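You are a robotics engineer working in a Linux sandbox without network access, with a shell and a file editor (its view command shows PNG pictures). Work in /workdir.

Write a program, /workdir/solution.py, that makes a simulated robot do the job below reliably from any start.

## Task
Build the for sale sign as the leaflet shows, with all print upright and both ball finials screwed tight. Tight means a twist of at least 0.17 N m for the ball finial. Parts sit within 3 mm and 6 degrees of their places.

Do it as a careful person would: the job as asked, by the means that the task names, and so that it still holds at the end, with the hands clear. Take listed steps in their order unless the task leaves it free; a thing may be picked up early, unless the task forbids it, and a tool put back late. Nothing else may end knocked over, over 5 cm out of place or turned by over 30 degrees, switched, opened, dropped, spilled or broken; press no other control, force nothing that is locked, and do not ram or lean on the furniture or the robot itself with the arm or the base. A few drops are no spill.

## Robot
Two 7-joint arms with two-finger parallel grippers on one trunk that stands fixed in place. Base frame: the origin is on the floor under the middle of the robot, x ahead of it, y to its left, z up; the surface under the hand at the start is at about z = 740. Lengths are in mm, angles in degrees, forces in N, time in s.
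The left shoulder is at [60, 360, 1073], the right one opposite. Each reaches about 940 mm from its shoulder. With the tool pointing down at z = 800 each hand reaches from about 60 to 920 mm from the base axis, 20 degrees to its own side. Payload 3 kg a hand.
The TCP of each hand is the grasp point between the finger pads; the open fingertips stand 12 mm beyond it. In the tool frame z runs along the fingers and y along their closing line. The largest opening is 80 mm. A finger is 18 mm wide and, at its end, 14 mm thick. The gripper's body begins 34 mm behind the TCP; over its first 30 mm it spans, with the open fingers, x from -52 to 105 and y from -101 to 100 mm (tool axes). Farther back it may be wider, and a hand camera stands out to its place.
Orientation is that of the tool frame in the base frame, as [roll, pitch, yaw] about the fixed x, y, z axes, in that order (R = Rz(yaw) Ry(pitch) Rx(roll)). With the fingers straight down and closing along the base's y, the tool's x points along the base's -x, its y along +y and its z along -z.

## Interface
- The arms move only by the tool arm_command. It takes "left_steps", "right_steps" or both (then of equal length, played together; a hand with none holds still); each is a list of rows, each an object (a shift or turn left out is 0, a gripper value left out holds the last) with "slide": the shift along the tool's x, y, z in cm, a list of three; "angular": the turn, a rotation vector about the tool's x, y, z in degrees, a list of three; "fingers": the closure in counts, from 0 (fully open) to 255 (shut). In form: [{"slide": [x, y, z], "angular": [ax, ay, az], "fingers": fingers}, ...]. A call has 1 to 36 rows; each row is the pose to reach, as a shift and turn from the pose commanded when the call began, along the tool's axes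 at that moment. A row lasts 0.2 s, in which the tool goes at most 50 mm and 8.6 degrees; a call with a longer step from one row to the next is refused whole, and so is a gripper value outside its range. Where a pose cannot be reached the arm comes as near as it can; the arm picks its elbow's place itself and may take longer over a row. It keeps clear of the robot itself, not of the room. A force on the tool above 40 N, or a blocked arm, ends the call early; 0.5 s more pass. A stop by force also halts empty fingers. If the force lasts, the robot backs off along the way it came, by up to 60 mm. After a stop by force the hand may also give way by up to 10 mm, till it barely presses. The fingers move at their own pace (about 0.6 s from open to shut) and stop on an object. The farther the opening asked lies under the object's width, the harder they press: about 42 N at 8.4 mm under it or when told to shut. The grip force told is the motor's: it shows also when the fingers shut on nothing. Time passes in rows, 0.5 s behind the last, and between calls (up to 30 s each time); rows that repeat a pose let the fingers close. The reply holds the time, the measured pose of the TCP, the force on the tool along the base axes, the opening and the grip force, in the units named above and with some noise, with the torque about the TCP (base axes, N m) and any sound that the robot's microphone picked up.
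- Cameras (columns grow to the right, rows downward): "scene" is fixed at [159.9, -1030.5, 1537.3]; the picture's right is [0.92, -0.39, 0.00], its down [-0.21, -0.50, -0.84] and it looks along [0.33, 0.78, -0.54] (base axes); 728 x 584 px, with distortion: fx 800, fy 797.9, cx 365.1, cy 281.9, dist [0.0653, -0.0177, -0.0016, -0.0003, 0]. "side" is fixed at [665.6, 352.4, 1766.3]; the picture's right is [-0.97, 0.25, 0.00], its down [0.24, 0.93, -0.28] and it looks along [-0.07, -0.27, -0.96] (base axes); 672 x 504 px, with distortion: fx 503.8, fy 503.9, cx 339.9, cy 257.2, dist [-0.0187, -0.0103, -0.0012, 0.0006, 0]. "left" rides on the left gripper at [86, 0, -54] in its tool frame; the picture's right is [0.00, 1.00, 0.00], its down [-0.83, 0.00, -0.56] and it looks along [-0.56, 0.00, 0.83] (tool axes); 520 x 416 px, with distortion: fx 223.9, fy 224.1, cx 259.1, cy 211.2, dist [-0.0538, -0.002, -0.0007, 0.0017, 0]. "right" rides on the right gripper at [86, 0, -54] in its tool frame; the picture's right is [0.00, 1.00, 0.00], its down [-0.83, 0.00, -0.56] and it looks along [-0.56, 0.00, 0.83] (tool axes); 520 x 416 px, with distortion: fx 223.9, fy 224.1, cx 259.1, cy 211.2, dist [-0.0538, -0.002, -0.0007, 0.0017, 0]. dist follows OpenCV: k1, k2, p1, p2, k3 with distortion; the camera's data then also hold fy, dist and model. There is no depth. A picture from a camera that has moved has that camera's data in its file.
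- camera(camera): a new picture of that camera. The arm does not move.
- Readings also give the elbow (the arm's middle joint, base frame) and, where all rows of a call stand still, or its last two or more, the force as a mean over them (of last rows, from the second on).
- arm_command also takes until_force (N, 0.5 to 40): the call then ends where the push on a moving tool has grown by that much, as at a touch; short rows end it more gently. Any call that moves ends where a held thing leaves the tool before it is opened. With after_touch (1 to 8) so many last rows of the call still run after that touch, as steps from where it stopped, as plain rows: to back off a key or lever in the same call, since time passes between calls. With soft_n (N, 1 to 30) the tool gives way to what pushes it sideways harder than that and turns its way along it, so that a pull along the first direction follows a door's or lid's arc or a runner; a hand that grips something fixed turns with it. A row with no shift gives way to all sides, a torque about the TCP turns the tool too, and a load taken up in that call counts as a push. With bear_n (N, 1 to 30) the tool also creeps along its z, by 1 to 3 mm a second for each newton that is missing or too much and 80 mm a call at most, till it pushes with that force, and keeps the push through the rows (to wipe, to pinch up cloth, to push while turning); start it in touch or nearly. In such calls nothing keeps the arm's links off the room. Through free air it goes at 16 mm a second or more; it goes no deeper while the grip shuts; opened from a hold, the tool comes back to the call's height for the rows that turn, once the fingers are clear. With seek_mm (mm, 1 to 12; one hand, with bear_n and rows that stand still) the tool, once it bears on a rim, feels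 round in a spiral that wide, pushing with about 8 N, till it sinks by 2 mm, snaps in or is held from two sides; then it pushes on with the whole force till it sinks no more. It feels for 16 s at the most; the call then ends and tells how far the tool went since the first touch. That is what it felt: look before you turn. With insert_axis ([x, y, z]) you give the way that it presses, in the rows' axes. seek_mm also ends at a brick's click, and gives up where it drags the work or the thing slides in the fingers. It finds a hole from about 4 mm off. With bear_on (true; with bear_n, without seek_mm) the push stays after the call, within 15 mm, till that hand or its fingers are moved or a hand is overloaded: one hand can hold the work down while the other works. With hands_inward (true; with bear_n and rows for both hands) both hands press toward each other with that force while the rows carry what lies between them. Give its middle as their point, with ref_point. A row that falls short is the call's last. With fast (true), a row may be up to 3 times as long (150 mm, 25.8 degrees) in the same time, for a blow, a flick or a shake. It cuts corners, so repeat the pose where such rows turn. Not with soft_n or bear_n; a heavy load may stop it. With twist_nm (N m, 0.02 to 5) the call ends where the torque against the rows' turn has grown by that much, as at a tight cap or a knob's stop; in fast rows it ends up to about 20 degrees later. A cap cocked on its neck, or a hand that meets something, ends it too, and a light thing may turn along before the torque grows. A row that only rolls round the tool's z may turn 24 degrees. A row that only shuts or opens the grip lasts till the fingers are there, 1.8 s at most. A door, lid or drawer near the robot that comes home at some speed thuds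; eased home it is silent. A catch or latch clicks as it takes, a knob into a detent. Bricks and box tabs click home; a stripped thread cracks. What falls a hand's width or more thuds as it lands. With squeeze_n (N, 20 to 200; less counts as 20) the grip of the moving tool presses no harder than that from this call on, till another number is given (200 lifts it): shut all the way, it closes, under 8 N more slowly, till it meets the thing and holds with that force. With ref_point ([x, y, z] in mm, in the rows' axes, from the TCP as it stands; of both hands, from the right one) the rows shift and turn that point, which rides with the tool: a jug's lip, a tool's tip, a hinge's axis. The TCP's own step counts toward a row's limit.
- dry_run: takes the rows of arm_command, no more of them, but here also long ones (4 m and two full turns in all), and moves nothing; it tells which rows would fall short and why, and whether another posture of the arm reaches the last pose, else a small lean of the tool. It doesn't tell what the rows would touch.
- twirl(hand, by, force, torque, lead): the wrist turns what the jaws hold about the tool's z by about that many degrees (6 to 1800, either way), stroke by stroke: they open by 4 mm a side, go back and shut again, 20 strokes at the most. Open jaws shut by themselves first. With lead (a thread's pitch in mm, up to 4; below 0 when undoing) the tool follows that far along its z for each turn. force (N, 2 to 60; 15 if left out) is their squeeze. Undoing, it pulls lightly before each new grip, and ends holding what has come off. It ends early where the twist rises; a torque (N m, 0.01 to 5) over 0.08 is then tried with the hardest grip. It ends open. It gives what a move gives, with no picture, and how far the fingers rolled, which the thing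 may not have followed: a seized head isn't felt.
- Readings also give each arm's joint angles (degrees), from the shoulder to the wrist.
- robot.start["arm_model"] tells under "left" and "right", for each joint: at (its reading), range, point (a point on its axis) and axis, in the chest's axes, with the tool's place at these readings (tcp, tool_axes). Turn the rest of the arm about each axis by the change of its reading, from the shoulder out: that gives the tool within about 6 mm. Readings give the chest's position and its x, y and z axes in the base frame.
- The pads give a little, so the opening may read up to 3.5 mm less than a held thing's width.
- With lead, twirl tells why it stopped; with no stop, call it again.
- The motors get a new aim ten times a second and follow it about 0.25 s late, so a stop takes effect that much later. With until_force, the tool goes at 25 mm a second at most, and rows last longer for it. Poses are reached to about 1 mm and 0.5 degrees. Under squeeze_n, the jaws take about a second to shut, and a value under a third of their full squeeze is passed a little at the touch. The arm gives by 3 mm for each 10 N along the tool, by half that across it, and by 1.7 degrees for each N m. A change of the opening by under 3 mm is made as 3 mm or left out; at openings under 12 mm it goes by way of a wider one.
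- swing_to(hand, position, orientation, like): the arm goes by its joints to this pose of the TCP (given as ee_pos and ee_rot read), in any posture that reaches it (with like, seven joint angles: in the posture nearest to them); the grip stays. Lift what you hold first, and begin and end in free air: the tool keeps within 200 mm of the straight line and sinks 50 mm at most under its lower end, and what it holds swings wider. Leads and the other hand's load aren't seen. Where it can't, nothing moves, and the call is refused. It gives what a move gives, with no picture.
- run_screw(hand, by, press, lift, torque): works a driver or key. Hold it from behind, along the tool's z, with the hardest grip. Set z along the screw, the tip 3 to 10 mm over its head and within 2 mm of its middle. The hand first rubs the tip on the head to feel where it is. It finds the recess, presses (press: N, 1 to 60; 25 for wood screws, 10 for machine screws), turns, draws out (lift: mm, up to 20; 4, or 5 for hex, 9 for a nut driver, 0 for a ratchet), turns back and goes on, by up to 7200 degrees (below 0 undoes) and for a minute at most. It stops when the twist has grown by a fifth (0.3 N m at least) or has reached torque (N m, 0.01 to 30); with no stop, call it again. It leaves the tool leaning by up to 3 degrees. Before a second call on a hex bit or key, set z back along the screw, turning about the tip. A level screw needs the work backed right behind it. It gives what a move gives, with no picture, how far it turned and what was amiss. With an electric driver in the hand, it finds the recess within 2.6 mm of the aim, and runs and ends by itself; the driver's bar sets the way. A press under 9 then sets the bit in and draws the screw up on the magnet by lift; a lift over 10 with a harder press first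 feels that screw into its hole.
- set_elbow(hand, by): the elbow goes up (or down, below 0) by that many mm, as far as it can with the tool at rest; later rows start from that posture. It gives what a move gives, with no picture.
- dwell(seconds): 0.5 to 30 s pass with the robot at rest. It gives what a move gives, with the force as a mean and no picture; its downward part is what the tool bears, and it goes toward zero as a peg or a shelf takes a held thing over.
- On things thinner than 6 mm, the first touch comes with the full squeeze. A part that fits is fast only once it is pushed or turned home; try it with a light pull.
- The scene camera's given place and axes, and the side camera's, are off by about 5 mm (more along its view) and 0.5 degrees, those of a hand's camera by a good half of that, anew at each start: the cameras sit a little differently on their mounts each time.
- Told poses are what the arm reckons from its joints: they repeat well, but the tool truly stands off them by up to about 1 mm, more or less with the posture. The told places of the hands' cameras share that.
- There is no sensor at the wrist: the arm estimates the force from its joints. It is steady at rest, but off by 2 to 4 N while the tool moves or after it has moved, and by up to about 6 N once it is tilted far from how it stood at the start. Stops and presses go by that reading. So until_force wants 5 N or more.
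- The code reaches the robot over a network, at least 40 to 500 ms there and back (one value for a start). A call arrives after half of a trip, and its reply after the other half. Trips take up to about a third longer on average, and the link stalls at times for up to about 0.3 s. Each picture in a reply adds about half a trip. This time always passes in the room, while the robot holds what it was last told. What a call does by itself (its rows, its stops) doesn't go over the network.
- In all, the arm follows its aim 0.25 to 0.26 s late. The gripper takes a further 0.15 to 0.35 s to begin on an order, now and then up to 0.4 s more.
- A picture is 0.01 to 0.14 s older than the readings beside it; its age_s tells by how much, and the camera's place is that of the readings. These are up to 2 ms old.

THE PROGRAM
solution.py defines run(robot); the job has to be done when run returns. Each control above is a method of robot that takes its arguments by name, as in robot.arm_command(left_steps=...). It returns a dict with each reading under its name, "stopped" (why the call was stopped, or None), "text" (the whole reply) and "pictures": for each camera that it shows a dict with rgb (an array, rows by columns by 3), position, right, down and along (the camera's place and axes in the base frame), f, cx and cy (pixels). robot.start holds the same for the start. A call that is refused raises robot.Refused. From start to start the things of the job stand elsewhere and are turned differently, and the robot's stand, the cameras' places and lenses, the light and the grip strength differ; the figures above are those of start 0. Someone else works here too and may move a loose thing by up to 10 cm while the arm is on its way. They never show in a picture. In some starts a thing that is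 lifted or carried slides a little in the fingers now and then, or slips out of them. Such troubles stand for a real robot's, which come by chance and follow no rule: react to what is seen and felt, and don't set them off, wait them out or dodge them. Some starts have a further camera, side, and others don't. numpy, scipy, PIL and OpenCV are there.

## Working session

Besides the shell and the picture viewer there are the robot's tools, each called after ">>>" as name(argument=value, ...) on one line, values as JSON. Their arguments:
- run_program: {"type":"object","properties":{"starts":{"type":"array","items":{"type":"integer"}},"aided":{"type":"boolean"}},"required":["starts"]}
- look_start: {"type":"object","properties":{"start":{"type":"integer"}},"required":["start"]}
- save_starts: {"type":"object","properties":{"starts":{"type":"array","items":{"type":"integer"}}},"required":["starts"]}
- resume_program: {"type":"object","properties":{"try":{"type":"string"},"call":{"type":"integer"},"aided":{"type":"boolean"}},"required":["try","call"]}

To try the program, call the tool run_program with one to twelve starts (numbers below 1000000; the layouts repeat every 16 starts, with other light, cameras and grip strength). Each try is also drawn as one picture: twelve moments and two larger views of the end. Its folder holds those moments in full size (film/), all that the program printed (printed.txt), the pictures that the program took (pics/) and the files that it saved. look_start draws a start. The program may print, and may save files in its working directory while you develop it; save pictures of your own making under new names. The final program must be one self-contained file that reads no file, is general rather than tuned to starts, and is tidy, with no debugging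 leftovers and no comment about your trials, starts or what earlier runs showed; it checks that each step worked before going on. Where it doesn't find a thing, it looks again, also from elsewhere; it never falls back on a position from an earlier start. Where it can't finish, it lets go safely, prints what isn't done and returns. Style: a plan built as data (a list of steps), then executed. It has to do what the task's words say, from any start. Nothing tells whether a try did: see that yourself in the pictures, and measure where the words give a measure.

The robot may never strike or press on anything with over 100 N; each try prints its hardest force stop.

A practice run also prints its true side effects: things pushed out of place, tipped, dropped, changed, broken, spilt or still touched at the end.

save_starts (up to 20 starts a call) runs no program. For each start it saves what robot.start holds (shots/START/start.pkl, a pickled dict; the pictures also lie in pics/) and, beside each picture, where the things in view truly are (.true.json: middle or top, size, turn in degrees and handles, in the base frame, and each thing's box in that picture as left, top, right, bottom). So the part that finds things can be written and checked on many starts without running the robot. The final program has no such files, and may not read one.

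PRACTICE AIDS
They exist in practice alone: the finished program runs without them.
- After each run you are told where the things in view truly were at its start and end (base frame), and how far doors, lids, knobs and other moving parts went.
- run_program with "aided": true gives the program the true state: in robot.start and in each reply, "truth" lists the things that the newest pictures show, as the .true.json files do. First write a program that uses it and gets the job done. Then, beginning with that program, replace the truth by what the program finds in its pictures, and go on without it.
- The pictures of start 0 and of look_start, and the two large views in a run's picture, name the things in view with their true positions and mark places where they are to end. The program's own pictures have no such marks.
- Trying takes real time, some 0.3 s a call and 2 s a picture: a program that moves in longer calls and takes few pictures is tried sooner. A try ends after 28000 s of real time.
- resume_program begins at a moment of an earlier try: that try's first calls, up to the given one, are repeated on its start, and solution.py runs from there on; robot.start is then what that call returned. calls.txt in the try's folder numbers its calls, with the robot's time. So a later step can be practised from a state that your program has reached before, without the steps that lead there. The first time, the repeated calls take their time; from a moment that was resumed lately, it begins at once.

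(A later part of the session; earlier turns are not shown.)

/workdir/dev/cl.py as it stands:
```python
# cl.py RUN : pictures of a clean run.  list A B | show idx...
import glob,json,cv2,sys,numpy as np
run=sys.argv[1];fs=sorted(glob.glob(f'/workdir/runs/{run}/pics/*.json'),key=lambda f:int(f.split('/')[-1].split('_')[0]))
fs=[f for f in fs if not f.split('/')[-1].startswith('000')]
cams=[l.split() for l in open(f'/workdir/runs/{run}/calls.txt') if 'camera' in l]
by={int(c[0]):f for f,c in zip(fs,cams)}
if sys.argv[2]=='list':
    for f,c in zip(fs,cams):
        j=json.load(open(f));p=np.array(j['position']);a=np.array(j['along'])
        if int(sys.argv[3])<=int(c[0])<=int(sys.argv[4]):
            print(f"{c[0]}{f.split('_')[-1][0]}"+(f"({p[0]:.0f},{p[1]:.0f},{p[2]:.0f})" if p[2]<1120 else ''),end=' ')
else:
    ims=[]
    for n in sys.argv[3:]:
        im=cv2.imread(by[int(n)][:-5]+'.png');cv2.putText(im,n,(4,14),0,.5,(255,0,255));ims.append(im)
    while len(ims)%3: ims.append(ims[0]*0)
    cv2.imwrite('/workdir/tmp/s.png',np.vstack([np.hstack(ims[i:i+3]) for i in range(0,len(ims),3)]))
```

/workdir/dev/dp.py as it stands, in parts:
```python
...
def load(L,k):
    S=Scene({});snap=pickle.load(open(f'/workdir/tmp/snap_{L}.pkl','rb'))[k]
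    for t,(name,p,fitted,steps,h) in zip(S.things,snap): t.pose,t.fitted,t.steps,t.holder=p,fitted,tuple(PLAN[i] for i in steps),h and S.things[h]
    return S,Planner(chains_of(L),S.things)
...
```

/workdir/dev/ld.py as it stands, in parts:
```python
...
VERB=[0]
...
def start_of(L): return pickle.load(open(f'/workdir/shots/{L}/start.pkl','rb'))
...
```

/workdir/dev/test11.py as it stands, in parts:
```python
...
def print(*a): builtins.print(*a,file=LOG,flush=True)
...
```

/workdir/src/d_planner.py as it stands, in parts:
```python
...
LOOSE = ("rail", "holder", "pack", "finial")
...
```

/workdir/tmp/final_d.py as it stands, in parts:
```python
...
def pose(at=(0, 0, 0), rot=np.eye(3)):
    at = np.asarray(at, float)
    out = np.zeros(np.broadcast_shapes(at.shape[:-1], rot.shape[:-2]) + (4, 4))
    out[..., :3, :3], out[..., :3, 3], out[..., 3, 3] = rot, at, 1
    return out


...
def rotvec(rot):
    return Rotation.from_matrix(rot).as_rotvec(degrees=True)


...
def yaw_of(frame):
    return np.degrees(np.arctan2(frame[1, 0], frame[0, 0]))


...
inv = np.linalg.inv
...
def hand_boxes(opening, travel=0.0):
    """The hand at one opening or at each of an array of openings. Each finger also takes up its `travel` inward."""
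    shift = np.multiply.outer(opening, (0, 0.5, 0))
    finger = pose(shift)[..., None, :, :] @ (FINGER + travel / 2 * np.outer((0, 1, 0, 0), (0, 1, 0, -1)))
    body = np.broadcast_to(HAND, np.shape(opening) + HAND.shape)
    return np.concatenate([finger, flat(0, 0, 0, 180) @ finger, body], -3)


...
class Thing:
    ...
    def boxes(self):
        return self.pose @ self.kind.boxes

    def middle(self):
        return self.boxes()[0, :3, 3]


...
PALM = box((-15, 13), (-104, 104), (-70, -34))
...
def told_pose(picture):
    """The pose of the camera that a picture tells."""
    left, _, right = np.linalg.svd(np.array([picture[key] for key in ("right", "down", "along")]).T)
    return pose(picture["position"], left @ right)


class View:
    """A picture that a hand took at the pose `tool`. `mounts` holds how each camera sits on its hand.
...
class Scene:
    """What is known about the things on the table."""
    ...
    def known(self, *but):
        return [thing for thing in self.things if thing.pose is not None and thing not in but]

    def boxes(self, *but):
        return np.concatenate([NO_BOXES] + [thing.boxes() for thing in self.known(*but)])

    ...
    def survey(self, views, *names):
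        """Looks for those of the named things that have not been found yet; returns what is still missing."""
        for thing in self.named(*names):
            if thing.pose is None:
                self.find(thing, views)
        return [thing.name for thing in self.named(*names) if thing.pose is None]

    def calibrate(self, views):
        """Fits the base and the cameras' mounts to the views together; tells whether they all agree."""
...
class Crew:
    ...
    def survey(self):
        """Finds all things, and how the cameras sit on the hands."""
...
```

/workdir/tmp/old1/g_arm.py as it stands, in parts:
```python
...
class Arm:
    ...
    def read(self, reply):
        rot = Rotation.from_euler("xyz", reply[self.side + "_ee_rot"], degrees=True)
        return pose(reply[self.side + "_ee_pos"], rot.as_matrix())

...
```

```bash
cd /workdir && cat src/f_scene.py; python3 dev/cl.py 065_start235 list 250 560
```

```text
# ---------------------------------------------------------------- what is where

GOOD = 0.5
FREE_PLAY = (4, 4, 4, 5, 5, 5)


def misfit(kind, at, seat):
    """How far a part's middle is from where it is when seated, and by what angle it is turned."""
    return min((apart(at @ kind.centre, seat @ spin @ kind.centre) for spin in kind.turns), key=lambda off: off[1])


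def rolled(kind, at):
    """The same pose; a lying round part is counted as rolled so that its y is level."""
    lying = kind.round and abs(at[2, 2]) < 0.7
    return at @ pose(rot=turn("z", lying * np.degrees(np.arctan2(at[2, 1], at[2, 0]))))


def levelled(kind, at):
    """A pose, turned so that the face of the part that looks most nearly up is level."""
    rot = rolled(kind, at)[:3, :3]
    k = abs(rot[2]).argmax()
    up = rot[:, k] * np.sign(rot[2, k])
    return pose(at[:3, 3], spun(unit(np.cross(up, UP)) * np.degrees(np.arccos(min(up[2], 1)))) @ rot)


def squared(kind, grip):
    """A grip as flat pads make it: they close along an axis of the part, and it sits midway between them."""
    k = abs(grip[:3, 1]).argmax()
    swing = np.cross(grip[:3, 1], np.eye(3)[k]) * np.sign(grip[k, 1])
    return pose(np.where(np.arange(3) == k, kind.centre[:3, 3], grip[:3, 3]), spun(np.degrees(swing)) @ grip[:3, :3])


def preferred(expected, rival):
    """The expected match, unless its rival fits clearly better."""
    better = rival.support > 1.1 * expected.support + 0.03 and rival.score() > 0.85 * expected.score()
    return rival if better else expected


class Scene:
    """What is known about the things on the table."""

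    def __init__(self, mounts):
        self.things = [Thing(name, fitted=True) for name in ("base", "rod", "rod")]
        self.things += [Thing(name) for name in ["rack", "stand", "leaflet"] + [s.part for s in PLAN if isinstance(s, Fit)]]
        for thing in self.named(*KEPT):
            thing.holder = self.named(KEPT[thing.name][0])[0]
        self.base, self.mounts = self.things[0], mounts
        self.backdrops = {}     # for each colour of the parts, where else it shows

    def named(self, *names):
        return [thing for name in names for thing in self.things if thing.name == name]

    def known(self, *but):
        return [thing for thing in self.things if thing.pose is not None and thing not in but]

    def boxes(self, *but):
        return np.concatenate([NO_BOXES] + [thing.boxes() for thing in self.known(*but)])

    def body(self, thing, at=None):
        return Body(thing.kind, thing.pose if at is None else at, self.boxes(thing))

    def match(self, thing, views, play, at=None, pivot=None):
        return Match([self.body(thing, at)], views, play, pivot)

    def parts(self):
        """The known parts, but for those that are built in for good."""
        return [thing for thing in self.known() if any(thing.name == step.part for step in PLAN)
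                and not (thing.steps and self.covered(thing))]

    def group(self, holder):
        """The base, the rack or the stand, and all that it holds."""
        return [holder] + [thing for thing in self.known(holder) if thing.holder is holder or thing.fitted and holder.fitted]

    # ---- at the start

    def find(self, thing, views):
        """Looks for a thing that rests on the table in its usual way, and for all that it holds."""
        contents = [other for other in self.things if other.holder is thing]
        rot = {"finial": turn("y", 90), "leaflet": turn("x", LEAFLET_LEAN)}.get(thing.name, np.eye(3))
        for match in search(thing.kind, thing.kind.resting(rot), views, self.boxes()):
            if match.score() > SEEN and clearance((match.pose @ thing.kind.boxes[:1])[None], self.boxes())[0] > -5:
                thing.pose = match.pose
                if sum(self.find_kept(one, views) - SEEN for one in contents) >= 0:
                    return
                for one in thing, *contents:
                    one.pose = None

    def find_kept(self, thing, views):
        """Puts a thing in that free place of its holder at which it is seen best; returns how well."""
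        holder, foot = thing.holder, KEPT[thing.name][1]
        taken = [other.pose[:2, 3] for other in self.group(holder)[1:]]
        places = [holder.pose @ pose((x, y, foot)) for x, y in PLACES[holder.name]]
        places = [at for at in places if all(np.linalg.norm(at[:2, 3] - other) > 20 for other in taken)]
        scores = [self.match(thing, views, (2, 2, 0, 0, 0, 0), at).slide(axes=(0, 1)).score() for at in places]
        thing.pose = places[np.argmax(scores)]
        return max(scores)

    def survey(self, views, *names):
        """Looks for those of the named things that have not been found yet; returns what is still missing."""
        for thing in self.named(*names):
            if thing.pose is None:
                self.find(thing, views)
        return [thing.name for thing in self.named(*names) if thing.pose is None]

    def calibrate(self, views):
        """Fits the base and the cameras' mounts to the views together; tells whether they all agree."""
        for side in {view.side for view in views}:
            self.mounts[side] = moved(self.mounts[side], mount_error([view for view in views if view.side == side]))
        match = self.match(self.base, views, (20, 20, 0, 0, 0, 20)).snap(self.mounts)
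        self.base.pose = match.pose
        for rod, x in zip(self.named("rod"), RODS):
            rod.pose = match.pose @ pose((x, 40, 16))
        return match.agreement > 0.85

    def note_backdrops(self, views):
        self.backdrops = {colour: backdrop(views, colour, self.boxes()) for colour in {KINDS[step.part].colour for step in PLAN}}

    # ---- later on

    def follow(self, holder, views):
        """Finds the base, the rack or the stand again, with all that it holds; tells whether that worked."""
        group, last, matches = self.group(holder), holder.pose, []
        elsewhere = search(holder.kind, holder.kind.resting(np.eye(3)), views, self.boxes(*group))
        for guess in [last] + [match.pose @ spin for match in elsewhere for spin in holder.kind.turns]:
            shift_along(self.things, holder, guess)
            matches.append(Match([self.body(thing) for thing in group], views, (12, 12, 0, 0, 0, 6)).slide().slide(0.25).snap())
        best = max(matches, key=lambda match: match.score() + 0.1 * (match is matches[0]))
        log('   follow',holder.name,[round(float(m.score()),2) for m in matches],round(best.agreement,2),(best.pose-last)[:2,3],round(wrapped(yaw_of(best.pose)-yaw_of(last))))  #DEV
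        found = best.score() > SEEN and best.agreement > 0.6
        shift_along(self.things, holder, best.pose if found else last)
        return found

    def shows(self, thing, views):
        """Whether the views show a thing where it is known to be."""
        return self.match(thing, views, (3, 3, 0, 0, 0, 2)).slide().score() > SEEN

    def screened(self, part, at):
        """Whether another loose part lies so close over or beside a pose that it may hide a part there."""
        loose = [other.boxes() for other in self.parts() if other is not part and not (other.fitted or other.holder)]
        return clearance((at @ part.kind.boxes)[None], np.concatenate([NO_BOXES, *loose]), 30.0)[0] < 30

    def covered(self, part):
        """Whether a fitted part is screwed on, is guided all the way, or lies under a later one."""
        later = [thing.boxes() for thing in self.known(part) if thing.steps and PLAN.index(thing.steps[0]) > PLAN.index(part.steps[0])]
        beneath = clearance(moved(part.boxes(), 6 * UP)[None], np.concatenate([NO_BOXES, *later]))[0] < -1
        return len(part.steps) > 1 or part.steps[0].depth > part.kind.size[2] or beneath

    def seats(self, part):
        """The steps that are still to be done with such a part, each with its seat."""
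        return [(step, self.base.pose @ pose(step.seat)) for step in pending(self.things)
                if isinstance(step, Fit) and step.part == part.name]

    def anchor(self, view, focus):
        """Corrects a view's camera so that it agrees with the sign, most of all near some boxes; tells whether it does."""
        view.fix = np.eye(4)
        match = Match([self.body(thing) for thing in self.group(self.base)], [view], (2.5, 2.5, 2.5, 0.3, 0.3, 0.3),
                      pose(focus[0, :3, 3], view.camera()[:3, :3]), focus).slide(1.5, (0, 1)).snap()
        shift = carry(match.motion, focus[0, :3, 3]) - focus[0, :3, 3]
        log('   anchor',view.side,shift,'s',round(match.score(),2),round(match.agreement,2),round(match.support,2))  #DEV
        if np.linalg.norm(shift) > 5 or match.score() < 2 * SEEN:
            return False
        view.fix = inv(match.motion)
        return True

    def align(self, views, focus):
        """Makes views agree with the sign, which is taken to stand where the last has it; tells whether any shows it."""
        if self.anchor(views[-1], focus):
            motion, spot = inv(views[-1].fix), focus[0, :3, 3]
            twist = np.r_[(carry(motion, spot) - spot)[:2], 0, 0, 0, yaw_of(motion)]
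            shift_along(self.things, self.base, twisted(twist, pose(spot)) @ self.base.pose)
        return any([self.anchor(view, focus) for view in views])

    def sighted(self, part, views, tool):
        """How a hand that comes for a part has to shift sideways and turn; None if the part is not as it was known."""
        pivot = flat(*part.middle(), np.degrees(np.arctan2(-tool[0, 1], tool[1, 1])))
        twist = 0 if part.kind.round and abs(part.pose[2, 2]) > 0.9 else min(6, 200 / part.kind.size.max())
        near = self.match(part, views, (0, 3, 0, 0, 0, twist), pivot=pivot).slide(1.3, (1, 5)).snap()
        here = self.match(part, views[-1:], (1, 1, 0, 0, 0, 0), near.pose).snap().score()
        others = [pivot @ flat(0, 0, 0, 180) @ inv(pivot) @ part.pose] * (part.name == "finial")
        others += [moved(part.pose, shift * part.pose[:3, 0]) for shift in np.arange(-3, 4) * 28 if abs(shift) < 0.6 * part.kind.size[0]]
        rivals = [self.match(part, views[-1:], (14, 14, 0, 0, 0, 2 * twist), at, pivot).slide().snap() for at in others]
        bar = max(rival.score() * (0.87 if apart(rival.pose, near.pose)[0] > 8 else 0.7) for rival in rivals)
        log('   sighted',(inv(pivot)@near.motion@pivot)[:2,3],round(yaw_of(near.motion),1),'s',round(near.score(),2),round(here,2),'bar',round(bar,2))  #DEV
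        return near.motion if here > max(2 * SEEN, bar) else None

    def in_hand(self, part, views, tool, width):
        """The best match for a held part, which may have slid or turned between the fingers."""
        def fitted(angle, span):
            at = twisted(np.array([0, 0, 0, 0, angle, 0]), tool) @ guess
            match = self.match(part, views, (slip, 1.5, slip, wobble, slip, wobble), at, tool)
            return match.slide(1, (1,)).slide(span, (0, 2, 4)).slide(0.7, (1,)).slide(0.25, (0, 2, 4)).snap()
        guess = tool @ inv(squared(part.kind, inv(part.pose) @ tool)) if width < 10 else part.pose
        facing = [view for view in views if abs(unit(view.eye() - part.middle()) @ tool[:3, 1]) > 0.2]
        edge_on = width < 10 and not self.match(part, facing, FREE_PLAY).outlines()
        slip, wobble = 0.1 if edge_on else 5, 2 if width > 30 else 0.5
        near, far = fitted(0, 0.3), fitted(0, 2)
        if not edge_on and (max(near.support, far.support) < GOOD or far.support > near.support + 0.1 or part.name == "finial"):
            turned = [fitted(angle, 2) for angle in (-12, 12, -25, 25, -40, 40, -55, 55, -70, 70)]
            far = max([far] + turned, key=lambda match: match.support * match.score())
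        return preferred(near, far)

    def closely(self, part, views, at):
        """The best match for a part near a pose, free to shift and turn in every way."""
        match = self.match(part, views, FREE_PLAY, at, at @ part.kind.centre)
        return match.slide(2, (0, 2, 4)).slide(1, (1, 3, 5)).slide(0.5, (0, 1, 2)).snap()

    def seated(self, part, views, seat):
        """Whether the views show a part in a seat."""
        near = self.match(part, views, np.full(6, 0.6), seat, seat @ part.kind.centre).snap()
        match = preferred(near, self.closely(part, views, seat))
        off, angle = misfit(part.kind, match.pose, seat)
        angle = np.degrees(np.arccos(match.pose[2, 2].clip(-1, 1))) if part.kind.round else angle
        log('   seated',part.name,(inv(seat@part.kind.centre)@match.pose@part.kind.centre)[:3,3],round(angle,1),'s',round(match.score(),2),round(match.agreement,2),'near',round(near.support,2),round(match.support,2))  #DEV
        return match.score() > SEEN and off < 2.4 and angle < 5 and self.proofread(part, views, seat) is None

    def proofread(self, part, views, at):
        """Adds what the ink shows to the trust in a part's pose. Once that is used up, returns the likelier way round."""
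        own, *merits = (print_agreement(part.kind, way, views, self.boxes(part)) for way in [at, *at @ part.kind.mistakes])
        part.trust = min(part.trust + own - max(merits), TRUSTED)
        log('   print',part.name,round(1000*(own-max(merits))),round(1000*part.trust))  #DEV
        return at @ part.kind.mistakes[np.argmax(merits)] if part.trust < 0 else None

    def righted(self, part, views, at):
        """A part's measured pose, turned round if its ink says so."""
        rival = self.proofread(part, views, at)
        part.trust = max(abs(part.trust), TRUSTED / 16)
        return at if rival is None else rival

    def clues(self, part, views):
        return [Clues(view, part.kind, self.known(part), self.backdrops[part.kind.colour]) for view in views]

    def traces(self, part, views, last):
        """Rough poses at which a lost part may be, the likeliest first."""
        clues = self.clues(part, views)
        found = [swarm(clues, part.kind, (last @ part.kind.centre)[:3, 3], [last])]
        found += [swarm(clues, part.kind, spot) for spot in likely_spots(clues, part.kind, np.r_[[TABLE_TOP], self.boxes(part)])]
        found.sort(key=lambda trace: -trace[1] / (1 + apart(trace[0], last)[0] / 800))
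        log('   traces',part.name,[((at@part.kind.centre)[:3,3],round(float(share),2)) for at,share in found])  #DEV
        middles = np.array([(at @ part.kind.centre)[:3, 3] for at, _ in found])
        return [at for k, (at, share) in enumerate(found)
                if share > 0.08 and (np.linalg.norm(middles[:k] - middles[k], axis=1) > 15).all()]

    def merit(self, part, match):
        """How credible a match for a loose part is, by the pictures and by what bears the part."""
        kind, at = part.kind, match.pose
        grounded, propped = (clearance((at @ kind.boxes)[None], boxes)[0] < 2.5 for boxes in (TABLE_TOP[None], self.boxes(part)))
        angle = apart(rolled(kind, at), levelled(kind, at))[1]
        borne = propped or grounded and angle < 10
        tip = Match([Body(kind.tip, at, self.boxes(part))], match.views, np.zeros(6)).score() if kind.tip else 0
        return (match.score() * match.agreement + tip / 2) * (0.7 + 0.2 * borne + 0.1 * (borne and angle < 3))

    def identify(self, part, views, rough, last):
        """The pose of a part as close views show it; or None. Unless its print tells otherwise, it is the way up that it last was."""
        kind = part.kind
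        better, share = swarm(self.clues(part, views), kind, (rough @ kind.centre)[:3, 3], [rough])
        spins = [spin for spin in BOX_TURNS if abs(abs(spin) @ kind.size - kind.size).max() < 11]
        shapes = {tuple(abs(spin) @ kind.size) + (spin[2, 2] * (kind.round or bool(kind.marks)),): spin for spin in spins}
        guesses = [at @ kind.centre @ pose(rot=spin) @ inv(kind.centre) for at in (better, rough) for spin in shapes.values()]
        matches = [self.closely(part, views, at) for at in guesses]
        for at in guesses:
            rest = kind.resting(levelled(kind, at)[:3, :3], *(at @ kind.centre)[:2, 3])
            matches.append(self.match(part, views, (10, 10, 0, 0, 0, 10), rest).slide().slide(0.3).snap())
        match = max(matches, key=lambda match: self.merit(part, match))
        log('   identify',part.name,round(float(share),2),[(round(m.score(),2),round(self.merit(part,m),2)) for m in matches])  #DEV
        if share < 0.1 or match.score() < CLEARLY_SEEN:
            return None
        spins = np.array([np.eye(3)] + [spin for spin in spins if abs(abs(spin) @ kind.size - kind.size).max() < 5 and kind.ink])
        found = min(match.pose @ kind.centre @ pose(rot=spins) @ inv(kind.centre), key=lambda at: apart(at, last)[1])
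        part.trust *= apart(found, last)[1] < 30
        return self.settled(part, views, self.righted(part, views, found))

    def settled(self, part, views, at):
        """A measured pose, made exact if the part rests plainly on the table or on top of the base or a holder."""
        kind, level = part.kind, levelled(part.kind, at)
        for height in (0, 20, 24, 28):
            rest = kind.resting(level[:3, :3], *(at @ kind.centre)[:2, 3], TABLE + height)
            off = abs(carry(rest @ kind.boxes[0], CORNERS) - carry(rolled(kind, at) @ kind.boxes[0], CORNERS))[:, 2].max()
            if off < (3.5 if height == 0 else 1.9):
                return self.match(part, views, (2, 2, 0, 0, 0, 3), rest).snap().pose
        return rolled(kind, at)
256l(813,-34,1033) 257r(648,-290,1114) 259l(813,-34,1033) 260r(648,-290,1107) 265l(813,-34,1033) 266r(648,-290,1095) 271l(813,-34,1033) 272r(648,-290,992) 278r 281r(784,-522,995) 293l(801,142,1033) 294r(637,-114,1114) 296l(801,142,1033) 297r(637,-114,1105) 302l(801,142,1033) 303r(638,-115,1094) 308l(801,142,1033) 309r(637,-115,991) 315r 318r(529,15,882) 328r 330r 332r 334r 336r 338r 342l 344l 346l 348l 350l 352l 356r(428,166,921) 360r(548,216,920) 364r(349,269,920) 368r(508,226,921) 372r(380,59,920) 376r(330,179,919) 380r(392,117,920) 384r(548,238,920) 388r(342,237,920) 392r(472,97,948) 396r(652,97,948) 400r(451,252,948) 404r(390,118,923) 408r(546,238,923) 412r(341,238,923) 416r(430,165,919) 420r(560,240,918) 424r(350,268,918) 428r(510,228,922) 432r(382,60,922) 436r(331,180,922) 440r 443r(541,56,885) 450r 452r 454r 456r 458r 460r 464l 466l 468l 470l 472l 474l 478r 481r(540,42,897) 491r 493r 495r 497r 499r 501r 505l 507l 509l 511l 513l 515l 519r(471,96,948) 523r(653,97,949) 527r(451,251,948) 531r 534r(537,56,885) 544r 546r 548r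 550r 552r 554r 558l 560l 
```

```bash
cd /workdir && python3 dev/cl.py 065_start235 show 315 318 328 356 360 392 440 443 481 && sed -n 312,329p runs/065_start235/calls.txt; ls runs/065_start235; cat runs/065_start235/pics/$(ls runs/065_start235/pics | grep json | head -1); sed -n 1,135p src/g_arm.py
```

```text
312 697.7 s arm_command
313 699.9 s swing_to
314 702.6 s arm_command
315 702.7 s camera
316 704.2 s arm_command
317 709.6 s arm_command
318 709.7 s camera
319 711.5 s arm_command
320 713.7 s arm_command
321 715.1 s arm_command
322 716.1 s arm_command
323 718.3 s arm_command
324 720.5 s arm_command
325 723.7 s swing_to
326 725.3 s arm_command
327 727.2 s swing_to
328 727.3 s camera
329 729.5 s swing_to
calls.txt
film
film.png
pics
printed.txt
solution.py
{"position": [466.5, 144.9, 1078.5], "right": [-0.001, 1.0, -0.0005], "down": [0.8268, 0.0011, 0.5625], "along": [0.5625, 0.0001, -0.8268], "f": 223.9, "cx": 259.1, "cy": 211.2, "fy": 224.1, "dist": [-0.0538, -0.002, -0.0007, 0.0017, 0], "model": "radial", "age_s": 0.116}

# ---------------------------------------------------------------- the arms

THREAD = 1.25           # mm a turn


def counts(opening):
    return int(round(255 * (1 - opening / 80)))


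def line(start, end, step=40.0):
    """Poses from start to end, no more than step apart."""
    length, angle = apart(start, end)
    rows = int(max(length / step, angle / min(8, step))) + 1
    return [between(start, end, row / rows) for row in range(1, rows + 1)]


class Arm:
    """One arm with its last readings. `aim` is the pose that it was told to hold."""

    def __init__(self, robot, side):
        self.robot, self.side, self.chain = robot, side, Chain(robot.start, side)
        self.width = None       # of the part in its fingers
        self.note(robot.start)

    def note(self, reply, path=None):
        """Takes in the reply to a move along a path; tells whether the hand got to its end."""
        rot = Rotation.from_euler("xyz", reply[self.side + "_ee_rot"], degrees=True)
        self.at, self.stopped = pose(reply[self.side + "_ee_pos"], rot.as_matrix()), reply["stopped"]
        self.joints, self.opening = np.array(reply[self.side + "_joint angles"]), reply[self.side + "_opening"]
        arrived = bool(path) and not self.stopped and max(apart(path[-1], self.at)) < 4
        if path and "on the row's line" in reply["text"]:
            passed = np.array([at for a, b in zip([self.aim] + path, path) for at in [a] + line(a, b, 0.2)])
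            self.aim = passed[np.linalg.norm(passed[:, :3, 3] - self.at[:3, 3], axis=1).argmin()]
        else:
            self.aim = path[-1] if arrived else self.at
        if self.width and ("left the tool" in reply["text"] or not self.pinches(self.width)):
            self.width = None
            raise Trouble(f"the part has slipped out of the {self.side} hand")
        return arrived

    def pinches(self, width):
        return max(width - 3.6, 1.5) < self.opening < width + 2

    def rows(self, path, opening=None):
        fingers = {} if opening is None else {"fingers": counts(opening)}
        return [{"slide": (step[:3, 3] / 10).round(4).tolist(), "angular": rotvec(step[:3, :3]).round(4).tolist(), **fingers}
                for step in inv(self.aim) @ np.array(path)]

    def follow(self, path, opening=None, **options):
        """Moves along the poses; tells whether it got to the last."""
        return all(self.note(self.robot.arm_command(**{self.side + "_steps": self.rows(piece, opening)}, **options), piece)
                   for piece in (path[first:first + 36] for first in range(0, len(path), 36)))

    def go(self, target, step=40.0, **options):
        return self.follow(line(self.aim, target, step), **options)

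    def lift(self, height, step=40.0, **options):
        return self.go(moved(self.aim, height * UP), step, **options)

    def ease_to(self, target):
        """Goes to a pose among the things, gently enough to stop at a touch."""
        if not self.go(target, until_force=14):
            raise Trouble(f"the {self.side} hand is stopped on its way")

    def land(self, target, run_up=6.0):
        """Comes down on a pose exactly, allowing for what the arm stands off its aim on such a way."""
        aim = target
        for _ in range(3):
            above = moved(aim, run_up * UP)
            if not self.follow(line(self.aim, above, 5) + line(above, aim, 2), until_force=8):
                return
            error = target @ inv(self.at)
            if np.linalg.norm((target - self.at)[:2, 3]) < 0.3 and apart(target, self.at)[1] < 0.2:
                return
            aim = error @ aim

    def seek(self):
        """Feels round for a hole under the held part."""
        rows = self.rows([self.aim] * 2)
        self.note(self.robot.arm_command(**{self.side + "_steps": rows}, bear_n=8, seek_mm=2.5,
                                         insert_axis=(-self.aim[2, :3]).tolist()))

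    def twirl(self, by, torque, squeeze):
        """Screws down what lies between the fingers; tells whether its twist has risen to a torque."""
        reply = self.robot.twirl(hand=self.side, by=by, force=squeeze, torque=torque, lead=THREAD)
        self.note(reply)
        return "rose to the torque" in reply["text"]

    def wring(self, start, squeeze):
        """Gives a screwed-down part a last brisk stroke from a pose. The pads slip on it before the thread takes harm."""
        self.go(start, opening=45)
        self.follow([self.aim], 0, squeeze_n=squeeze)
        self.follow([self.aim @ flat(0, 0, 0, angle) for angle in (23, 46, 69, 92)])
        self.follow([self.aim], 45, squeeze_n=200)

    def grip(self, opening):
        self.width = None
        self.follow([self.aim], opening)

    def swing(self, target, joints=None, splits=3):
        """Goes to a pose high above the table by the joints, if need be in several stages."""
        joints = self.chain.solve(target[None])[0][0] if joints is None else joints
        angles = Rotation.from_matrix(target[:3, :3]).as_euler("xyz", degrees=True)
        try:
            return self.note(self.robot.swing_to(hand=self.side, position=target[:3, 3].tolist(),
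                                                 orientation=angles.tolist(), like=joints.tolist()), [target])
        except self.robot.Refused:
            half = (self.joints + joints) / 2
            stage = self.chain.frames(half)[3]
            stage[2, 3] = max(stage[2, 3], TRANSIT)
            return splits > 0 and self.swing(stage, half, splits - 1) and self.swing(target, joints, splits - 1)

    def draw_back(self):
        """Goes straight toward its own side for a stretch; tells whether it got anywhere."""
        start, way = self.at, (np.array(self.own(420, 400, 0)) - self.at[:3, 3]) * (1, 1, 0)
        self.go(moved(self.aim, unit(way) * min(np.linalg.norm(way), 220)))
        return apart(start, self.at)[0] > 20

    def hand(self):
        return self.at @ hand_boxes(self.opening)

    def boxes(self):
        return np.concatenate([self.hand(), link_boxes(self.chain, self.joints)])

    def own(self, x, y, z):
        """A place on this arm's side of the table."""
        return x, y * np.sign(self.chain.shoulder[1]), z


def together(arms, paths, opening=None, **options):
    """Moves both arms at once along paths of equal length; tells whether they got to the ends."""
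    reply = arms[0].robot.arm_command(**{arm.side + "_steps": arm.rows(path, opening) for arm, path in zip(arms, paths)}, **options)
    return all([arm.note(reply, path) for arm, path in zip(arms, paths)])
```

View /workdir/tmp/s.png

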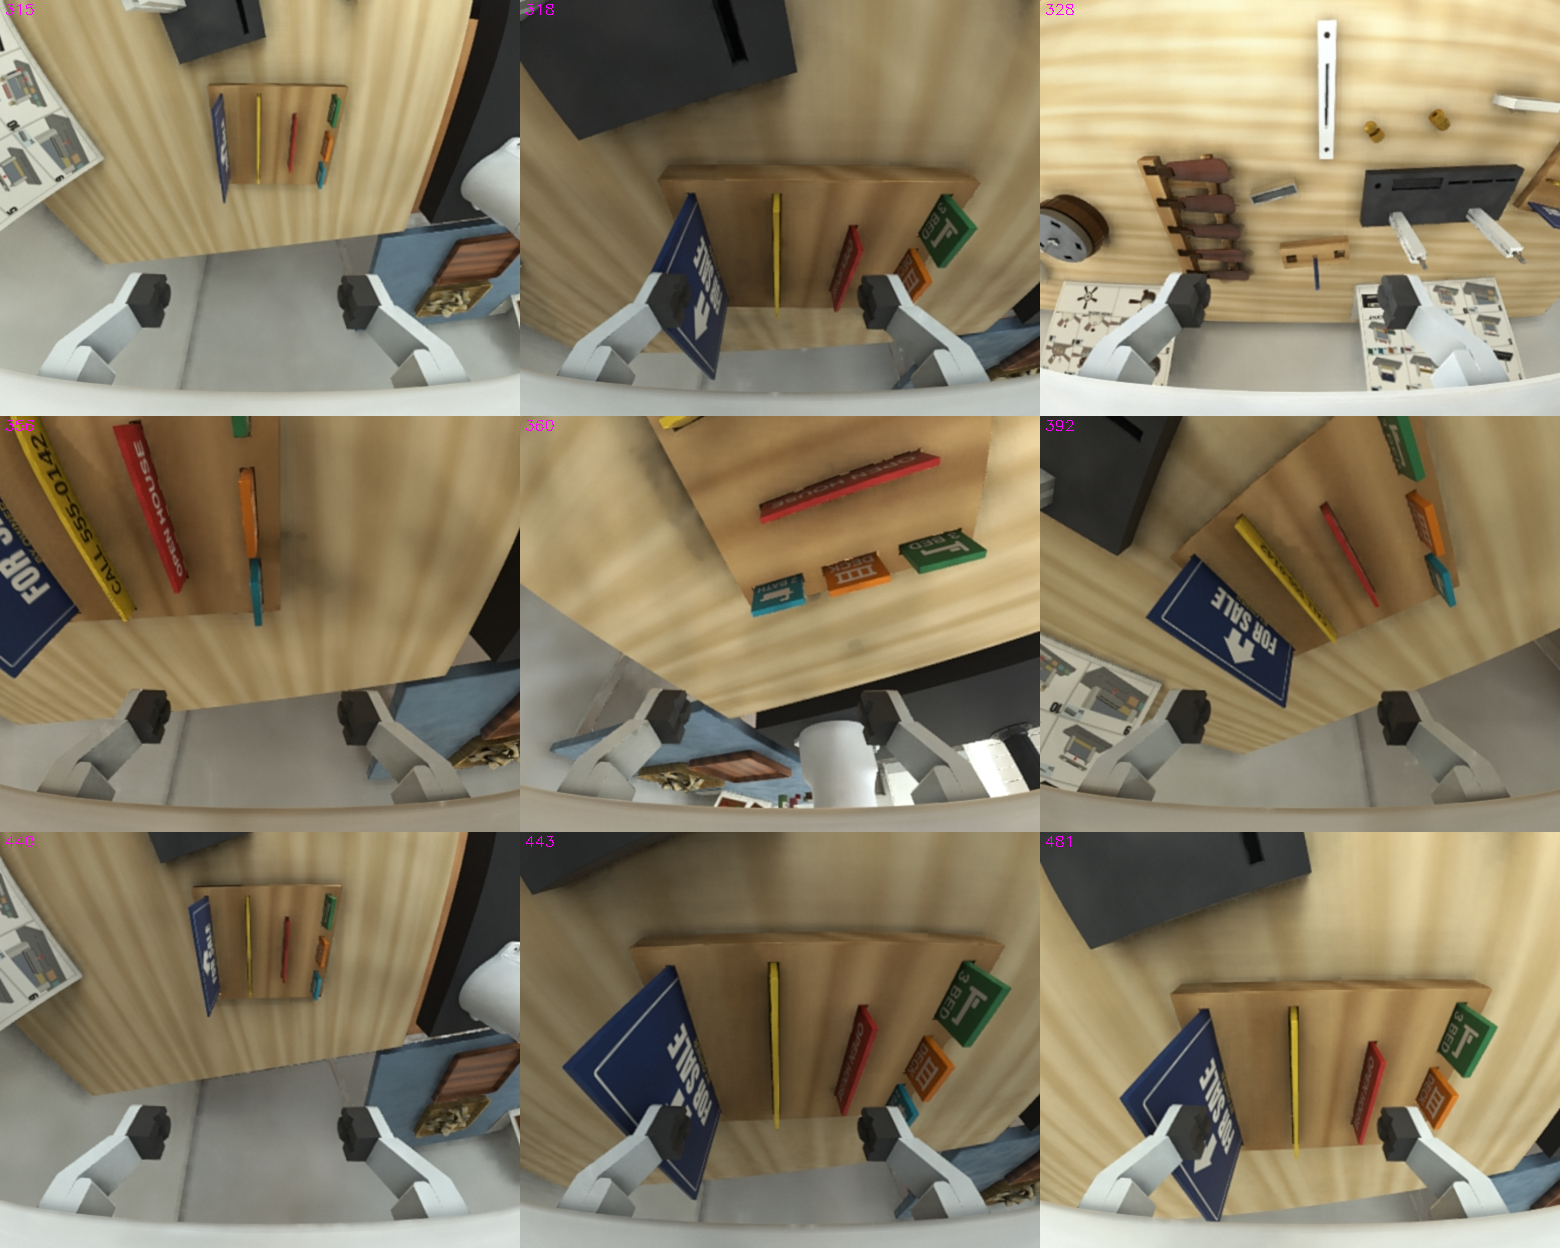

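```bash
cd /workdir && cat > dev/cv.py <<'E'
exec(open('/workdir/dev/ld.py').read())
import json
def clean_pics(run):
    fs=sorted(glob.glob(f'/workdir/runs/{run}/pics/*.json'),key=lambda f:int(f.split('/')[-1].split('_')[0]))
    fs=[f for f in fs if not f.split('/')[-1].startswith('000')]
    cams=[l.split() for l in open(f'/workdir/runs/{run}/calls.txt') if 'camera' in l]
    return {int(c[0]):f for f,c in zip(fs,cams)}
st=start_of(0)
def tool_of(side):
    return pose(st[side+'_ee_pos'],Rotation.from_euler('xyz',st[side+'_ee_rot'],degrees=True).as_matrix())
M0={s:inv(tool_of(s))@told_pose(st['pictures'][s]) for s in('left','right')}
def view_of(f,S,tones={},opening=80):
    j=json.load(open(f));j['rgb']=cv2.imread(f[:-5]+'.png')[...,::-1].copy();side=f[:-5].split('_')[-1]
    tool=told_pose(j)@inv(M0[side]);blinds=np.concatenate([(tool@hand_boxes(opening))[:6],[tool@PALM]])
    v=View(j,side,tool,S.mounts,blinds,S.boxes(),tones.get(side));tones[side]=v.table_tone;v.tool0=tool;return v
E
cat > tmp/r235.py <<'E'
exec(open('/workdir/dev/cv.py').read())
P=clean_pics('065_start235');S=Scene({k:m.copy() for k,m in M0.items()});ks=sorted(P)
VERB[0]=1
V=[view_of(P[k],S) for k in ks[:12]];print(S.survey(V,'base','leaflet'))
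V+=[view_of(P[k],S) for k in ks[12:18]];print(S.calibrate(V));print(S.survey(V,'rack','stand',*LOOSE))
print({k:((inv(M0[k])@m)[:3,3],rotvec((inv(M0[k])@m)[:3,:3])) for k,m in S.mounts.items()})
for t in S.known(): print(t.name,t.middle(),round(yaw_of(t.pose),1))
pickle.dump((S.mounts,[(t.name,t.pose) for t in S.things]),open('/workdir/tmp/s235.pkl','wb'))
for k in (315,318,440,443,478,481,531,534):
    T=view_of(P[k],S).tool0;print(k,T[:3,3],'z',T[:3,2].round(2).tolist(),'tilt',np.degrees(np.arccos(-T[2,2])).round())
E
time python3 tmp/r235.py; sed -n 1,147p src/d_planner.py
```

```text
[]
True
['rack', 'stand']
{'left': (array([ 2.5,  3.4, -0.2]), array([-0.4,  0.1, -0.2])), 'right': (array([2.2, 1.9, 0.1]), array([-0. ,  0.1, -0.3]))}
base [ 597.1 -119.7  752. ] -86.5
rod [631.6 -29.4 835. ] -86.5
rod [ 642.4 -205.1  835. ] -86.5
leaflet [968.2 -35.1 870.4] 93.4
rail [ 407.9 -372.6  747. ] 3.5
finial [ 441.3 -166.2  752. ] 52.4
finial [ 460.4 -285.2  752. ] -133.9
holder [ 583.  -470.2  757. ] 108.0
pack [ 725.4 -162.2  765.5] 57.9
315 [ 546.1  106.  1100. ] z [0.03, 0.13, -0.99] tilt 8.0
318 [546.7 105.8 840.2] z [0.03, 0.13, -0.99] tilt 8.0
440 [ 554.8  148.5 1100.1] z [-0.02, 0.14, -0.99] tilt 8.0
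443 [557.4 147.7 843.2] z [-0.02, 0.14, -0.99] tilt 8.0
478 [ 551.2  128.2 1100.4] z [-0.05, 0.01, -1.0] tilt 3.0
481 [553.6 127.8 843.4] z [-0.05, 0.01, -1.0] tilt 3.0
531 [ 554.3  147.4 1100.4] z [0.02, 0.13, -0.99] tilt 7.0
534 [554.7 147.2 843.2] z [0.02, 0.13, -0.99] tilt 7.0

# ---------------------------------------------------------------- choosing grips and ways

TRANSIT = 1100.0        # height of the TCP while an arm swings
MEETING = (480.0, 0.0, 1150.0)      # where one hand gives a part to the other
STAND_OFF = 130.0       # from how far a hand comes straight at a part that the other holds
FINGER_ROOM = 5.0       # the least by which the fingers open wider than the part
REGRIP_COST = 25.0
AWKWARD = 20.0          # a pick that costs more is made early, while there is room for it
LOOSE = ("rail", "holder", "pack", "finial")
UNDER_RAIL = box((-106, 106), (-13, 13), (-125, 0))     # where a hand that comes straight down cannot get

Grips = namedtuple("Grips", "tools width cost bearing zone")
Site = namedtuple("Site", "poses costs slide")
# Reach: an arm swings to its perch in the posture `joints`, and goes on straight over `hover` to `tool`.
Reach = namedtuple("Reach", "cost part tool hover perch joints")
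Choice = namedtuple("Choice", "cost side grip width reach")
# Move: where a held part goes next: to its "seat", to the "table", or to the other "hand", the taker.
Move = namedtuple("Move", "cost goal reach taker", defaults=[None])
# Slide: a shift and a turn for a part that stays lying; its cost is below 0 by what it is expected to gain.
Slide = namedtuple("Slide", "cost shift angle")


def some(grips, index):
    return Grips(*(values[index] for values in grips))


def grips_in(choices):
    return Grips(np.array([choice.grip for choice in choices]), np.array([choice.width for choice in choices]), 0, 0, 0)


def grip_spots(low, high, size):
    """Places for the TCP along one side of a face; in some the fingertips end just short of the far side."""
    middle = (low + high) / 2
    if high - low < 10:
        return middle + np.array([0, 3.5, -3.5, 12.6 - size / 2, size / 2 - 12.6])
    inset = np.array([d for d in (-5, -2, 1, 5, 10) if d < (high - low) / 2])
    offset = np.array([d for d in (-60, -40, -20, -10, 0, 10, 20, 40, 60) if abs(d) < (high - low) / 2 - 12 or d == 0])
    return np.concatenate([low + inset, high - inset, middle + offset])


@functools.lru_cache(None)
def grips_of(kind):
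    """All ways to pinch a kind of thing, as tool poses in its frame."""
    pad = np.array(list(itertools.product(np.linspace(-8, 8, 9), [0], np.linspace(-6, 11, 10))))
    found = []
    for k in [k for k in range(kind.round, 3) if kind.size[k] < 70]:
        low, high = bounds(kind.boxes[0])
        closing = np.eye(3)[k]
        low[k] = high[k] = (low[k] + high[k]) / 2
        if kind.round:
            low[:2], high[:2] = -3 * (1 - closing[:2]), 3 * (1 - closing[:2])
        if k < 2:
            high[2] = kind.neck
        spots = np.array(list(itertools.product(*([low[i]] if i == k else grip_spots(low[i], high[i], kind.size[i])
                                                  for i in range(3)))))
        zones = np.digitize((spots - (low + high) / 2) / kind.size, (-0.21, 0.21)) @ (1, 3, 9)
        most = np.prod(np.minimum(np.delete(high - low, k) / 19, 1))
        for bearing, (angle, flip) in enumerate(itertools.product(np.arange(0, 360, 7.5), (1, -1)), 100 * k):
            way = spun(closing * angle) @ np.roll(closing, 1)
            tools = pose(spots, np.c_[np.cross(flip * closing, way), flip * closing, way])
            touch = pad @ tools[0, :3, :3].T + spots[:, None]
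            hold = np.minimum(((touch > low - 1e-6) & (touch < high + 1e-6)).all(2).mean(1) / most, 1)
            cost = 8 * (1 - hold) ** 2 + np.linalg.norm(spots[:, :2], axis=1) / 25 + 4 * (k == 2)
            found += [(tools[i], kind.size[k], cost[i], bearing, zones[i]) for i in np.nonzero(hold > 0.33)[0]]
    grips = Grips(*map(np.array, zip(*found)))
    return some(grips, clearance(grips.tools[:, None] @ HAND, kind.boxes) > 1)


def shortlist(groups, cost, each):
    """Indices of the cheapest few in each group."""
    order = np.lexsort((cost, groups))
    order = order[np.isfinite(cost[order])]
    return order[np.arange(len(order)) - np.searchsorted(groups[order], groups[order]) < each]


def cheapest(ways):
    return min(filter(None, ways), key=lambda way: way.cost, default=None)


def unlike(choices, count):
    """The cheapest choices, leaving out those that are much like a cheaper one."""
    kept = []
    for choice in sorted(choices, key=lambda choice: choice.cost):
        if len(kept) < count and not any(other.side == choice.side and alike(other.grip, choice.grip) for other in kept):
            kept.append(choice)
    return kept


def site_at(kind, at, slide=0.0):
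    return Site(at @ kind.turns, np.zeros(len(kind.turns)), slide)


def just(at):
    """A site of one pose."""
    return Site(at[None], np.zeros(1), 0.0)


def site_of(part):
    """Where a part is to be picked. A board in the rack has play and may be leaned a little."""
    site = site_at(part.kind, part.pose)
    if part.name not in ("strip", "panel", "plate") or not part.holder:
        return site
    leans = np.array([0, -2.5, 2.5, -5, 5])
    poses = (site.poses[:, None] @ pose(rot=turn("x", leans))).reshape(-1, 4, 4)
    return site._replace(poses=poses, costs=np.tile(abs(leans) ** 2 / 2 + abs(leans), len(site.poses)))


def askew(part):
    """Wide grips well within the ends of a lying round part, square to it and turned a little."""
    grips, angles = grips_of(part.kind), np.array([-45, -25, 0, 25, 45])
    grips = some(grips, lies_round(part) & (abs(grips.tools[:, 2, 3] - part.kind.size[2] / 2) < part.kind.size[2] / 2 - 4))
    g, a = np.indices((len(grips.cost), len(angles))).reshape(2, -1)
    tools = pose(grips.tools[g, :3, 3], spun(np.outer(angles, part.pose[2, :3]))[a] @ grips.tools[g, :3, :3])
    return Grips(tools, grips.width[g] + 24, grips.cost[g] + (angles[a] / 18) ** 2, len(angles) * grips.bearing[g] + a, grips.zone[g])


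def lies_round(part):
    return part.kind.round and abs(part.pose[2, 2]) < 0.5


def presses(part):
    """Ways to bear on a lying part with the fingertips, as grips. A wide part gets the two tips apart, to steer it."""
    body, opening = part.boxes()[:1], 80.0 * too_wide(part.kind)
    offsets = np.where(part.kind.size > 30, 0.3 * part.kind.size, 5.0)
    shifts = np.array(list(itertools.product(*[(0, -by, by) if abs(rise) < 0.7 else (0,) for by, rise in zip(offsets, part.pose[2])])))
    spots = (part.middle() + shifts @ part.pose[:3, :3].T) * (1, 1, 0) + TRANSIT * UP
    spots[:, 2] -= crossings(spots, -UP, body)[:, 0].clip(0, TRANSIT)
    yaws, leans = np.array(list(itertools.product(range(0, 360, 15), (0, -20, 20, -40, 40, 55)))).T
    rots = pointing(yaws + yaw_of(part.pose), leans)
    edges = np.einsum("nij,nj->ni", rots, np.outer(np.sign(rots[:, 2, 0].round(3)), (-9, 0, 0)) + (0, 0, 12))
    tools = pose(spots[:, None] - edges, rots)
    tips = spots[:, None] + np.array([-1, 1])[:, None, None, None] * 0.6 * opening * rots[:, :, 1]
    s, r = np.nonzero(distances(tips, body).max((0, -1)) < 4)
    cost = np.linalg.norm(shifts / offsets, axis=1)[s] * 2
    return Grips(inv(part.pose) @ tools[s, r], np.full(len(s), opening - FINGER_ROOM), cost, r, s)


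def slid(part, shift, angle=0.0):
    """The pose of a part that is shifted, and turned about the vertical through its middle."""
    return flat(*(part.middle() + shift), angle) @ pose(-part.middle()) @ part.pose


def too_wide(kind):
    """Whether a thing cannot be pinched at all while it lies flat."""
    return np.median(kind.size) > 70

real	0m26.286s
user	0m25.982s
sys	0m0.397s
```

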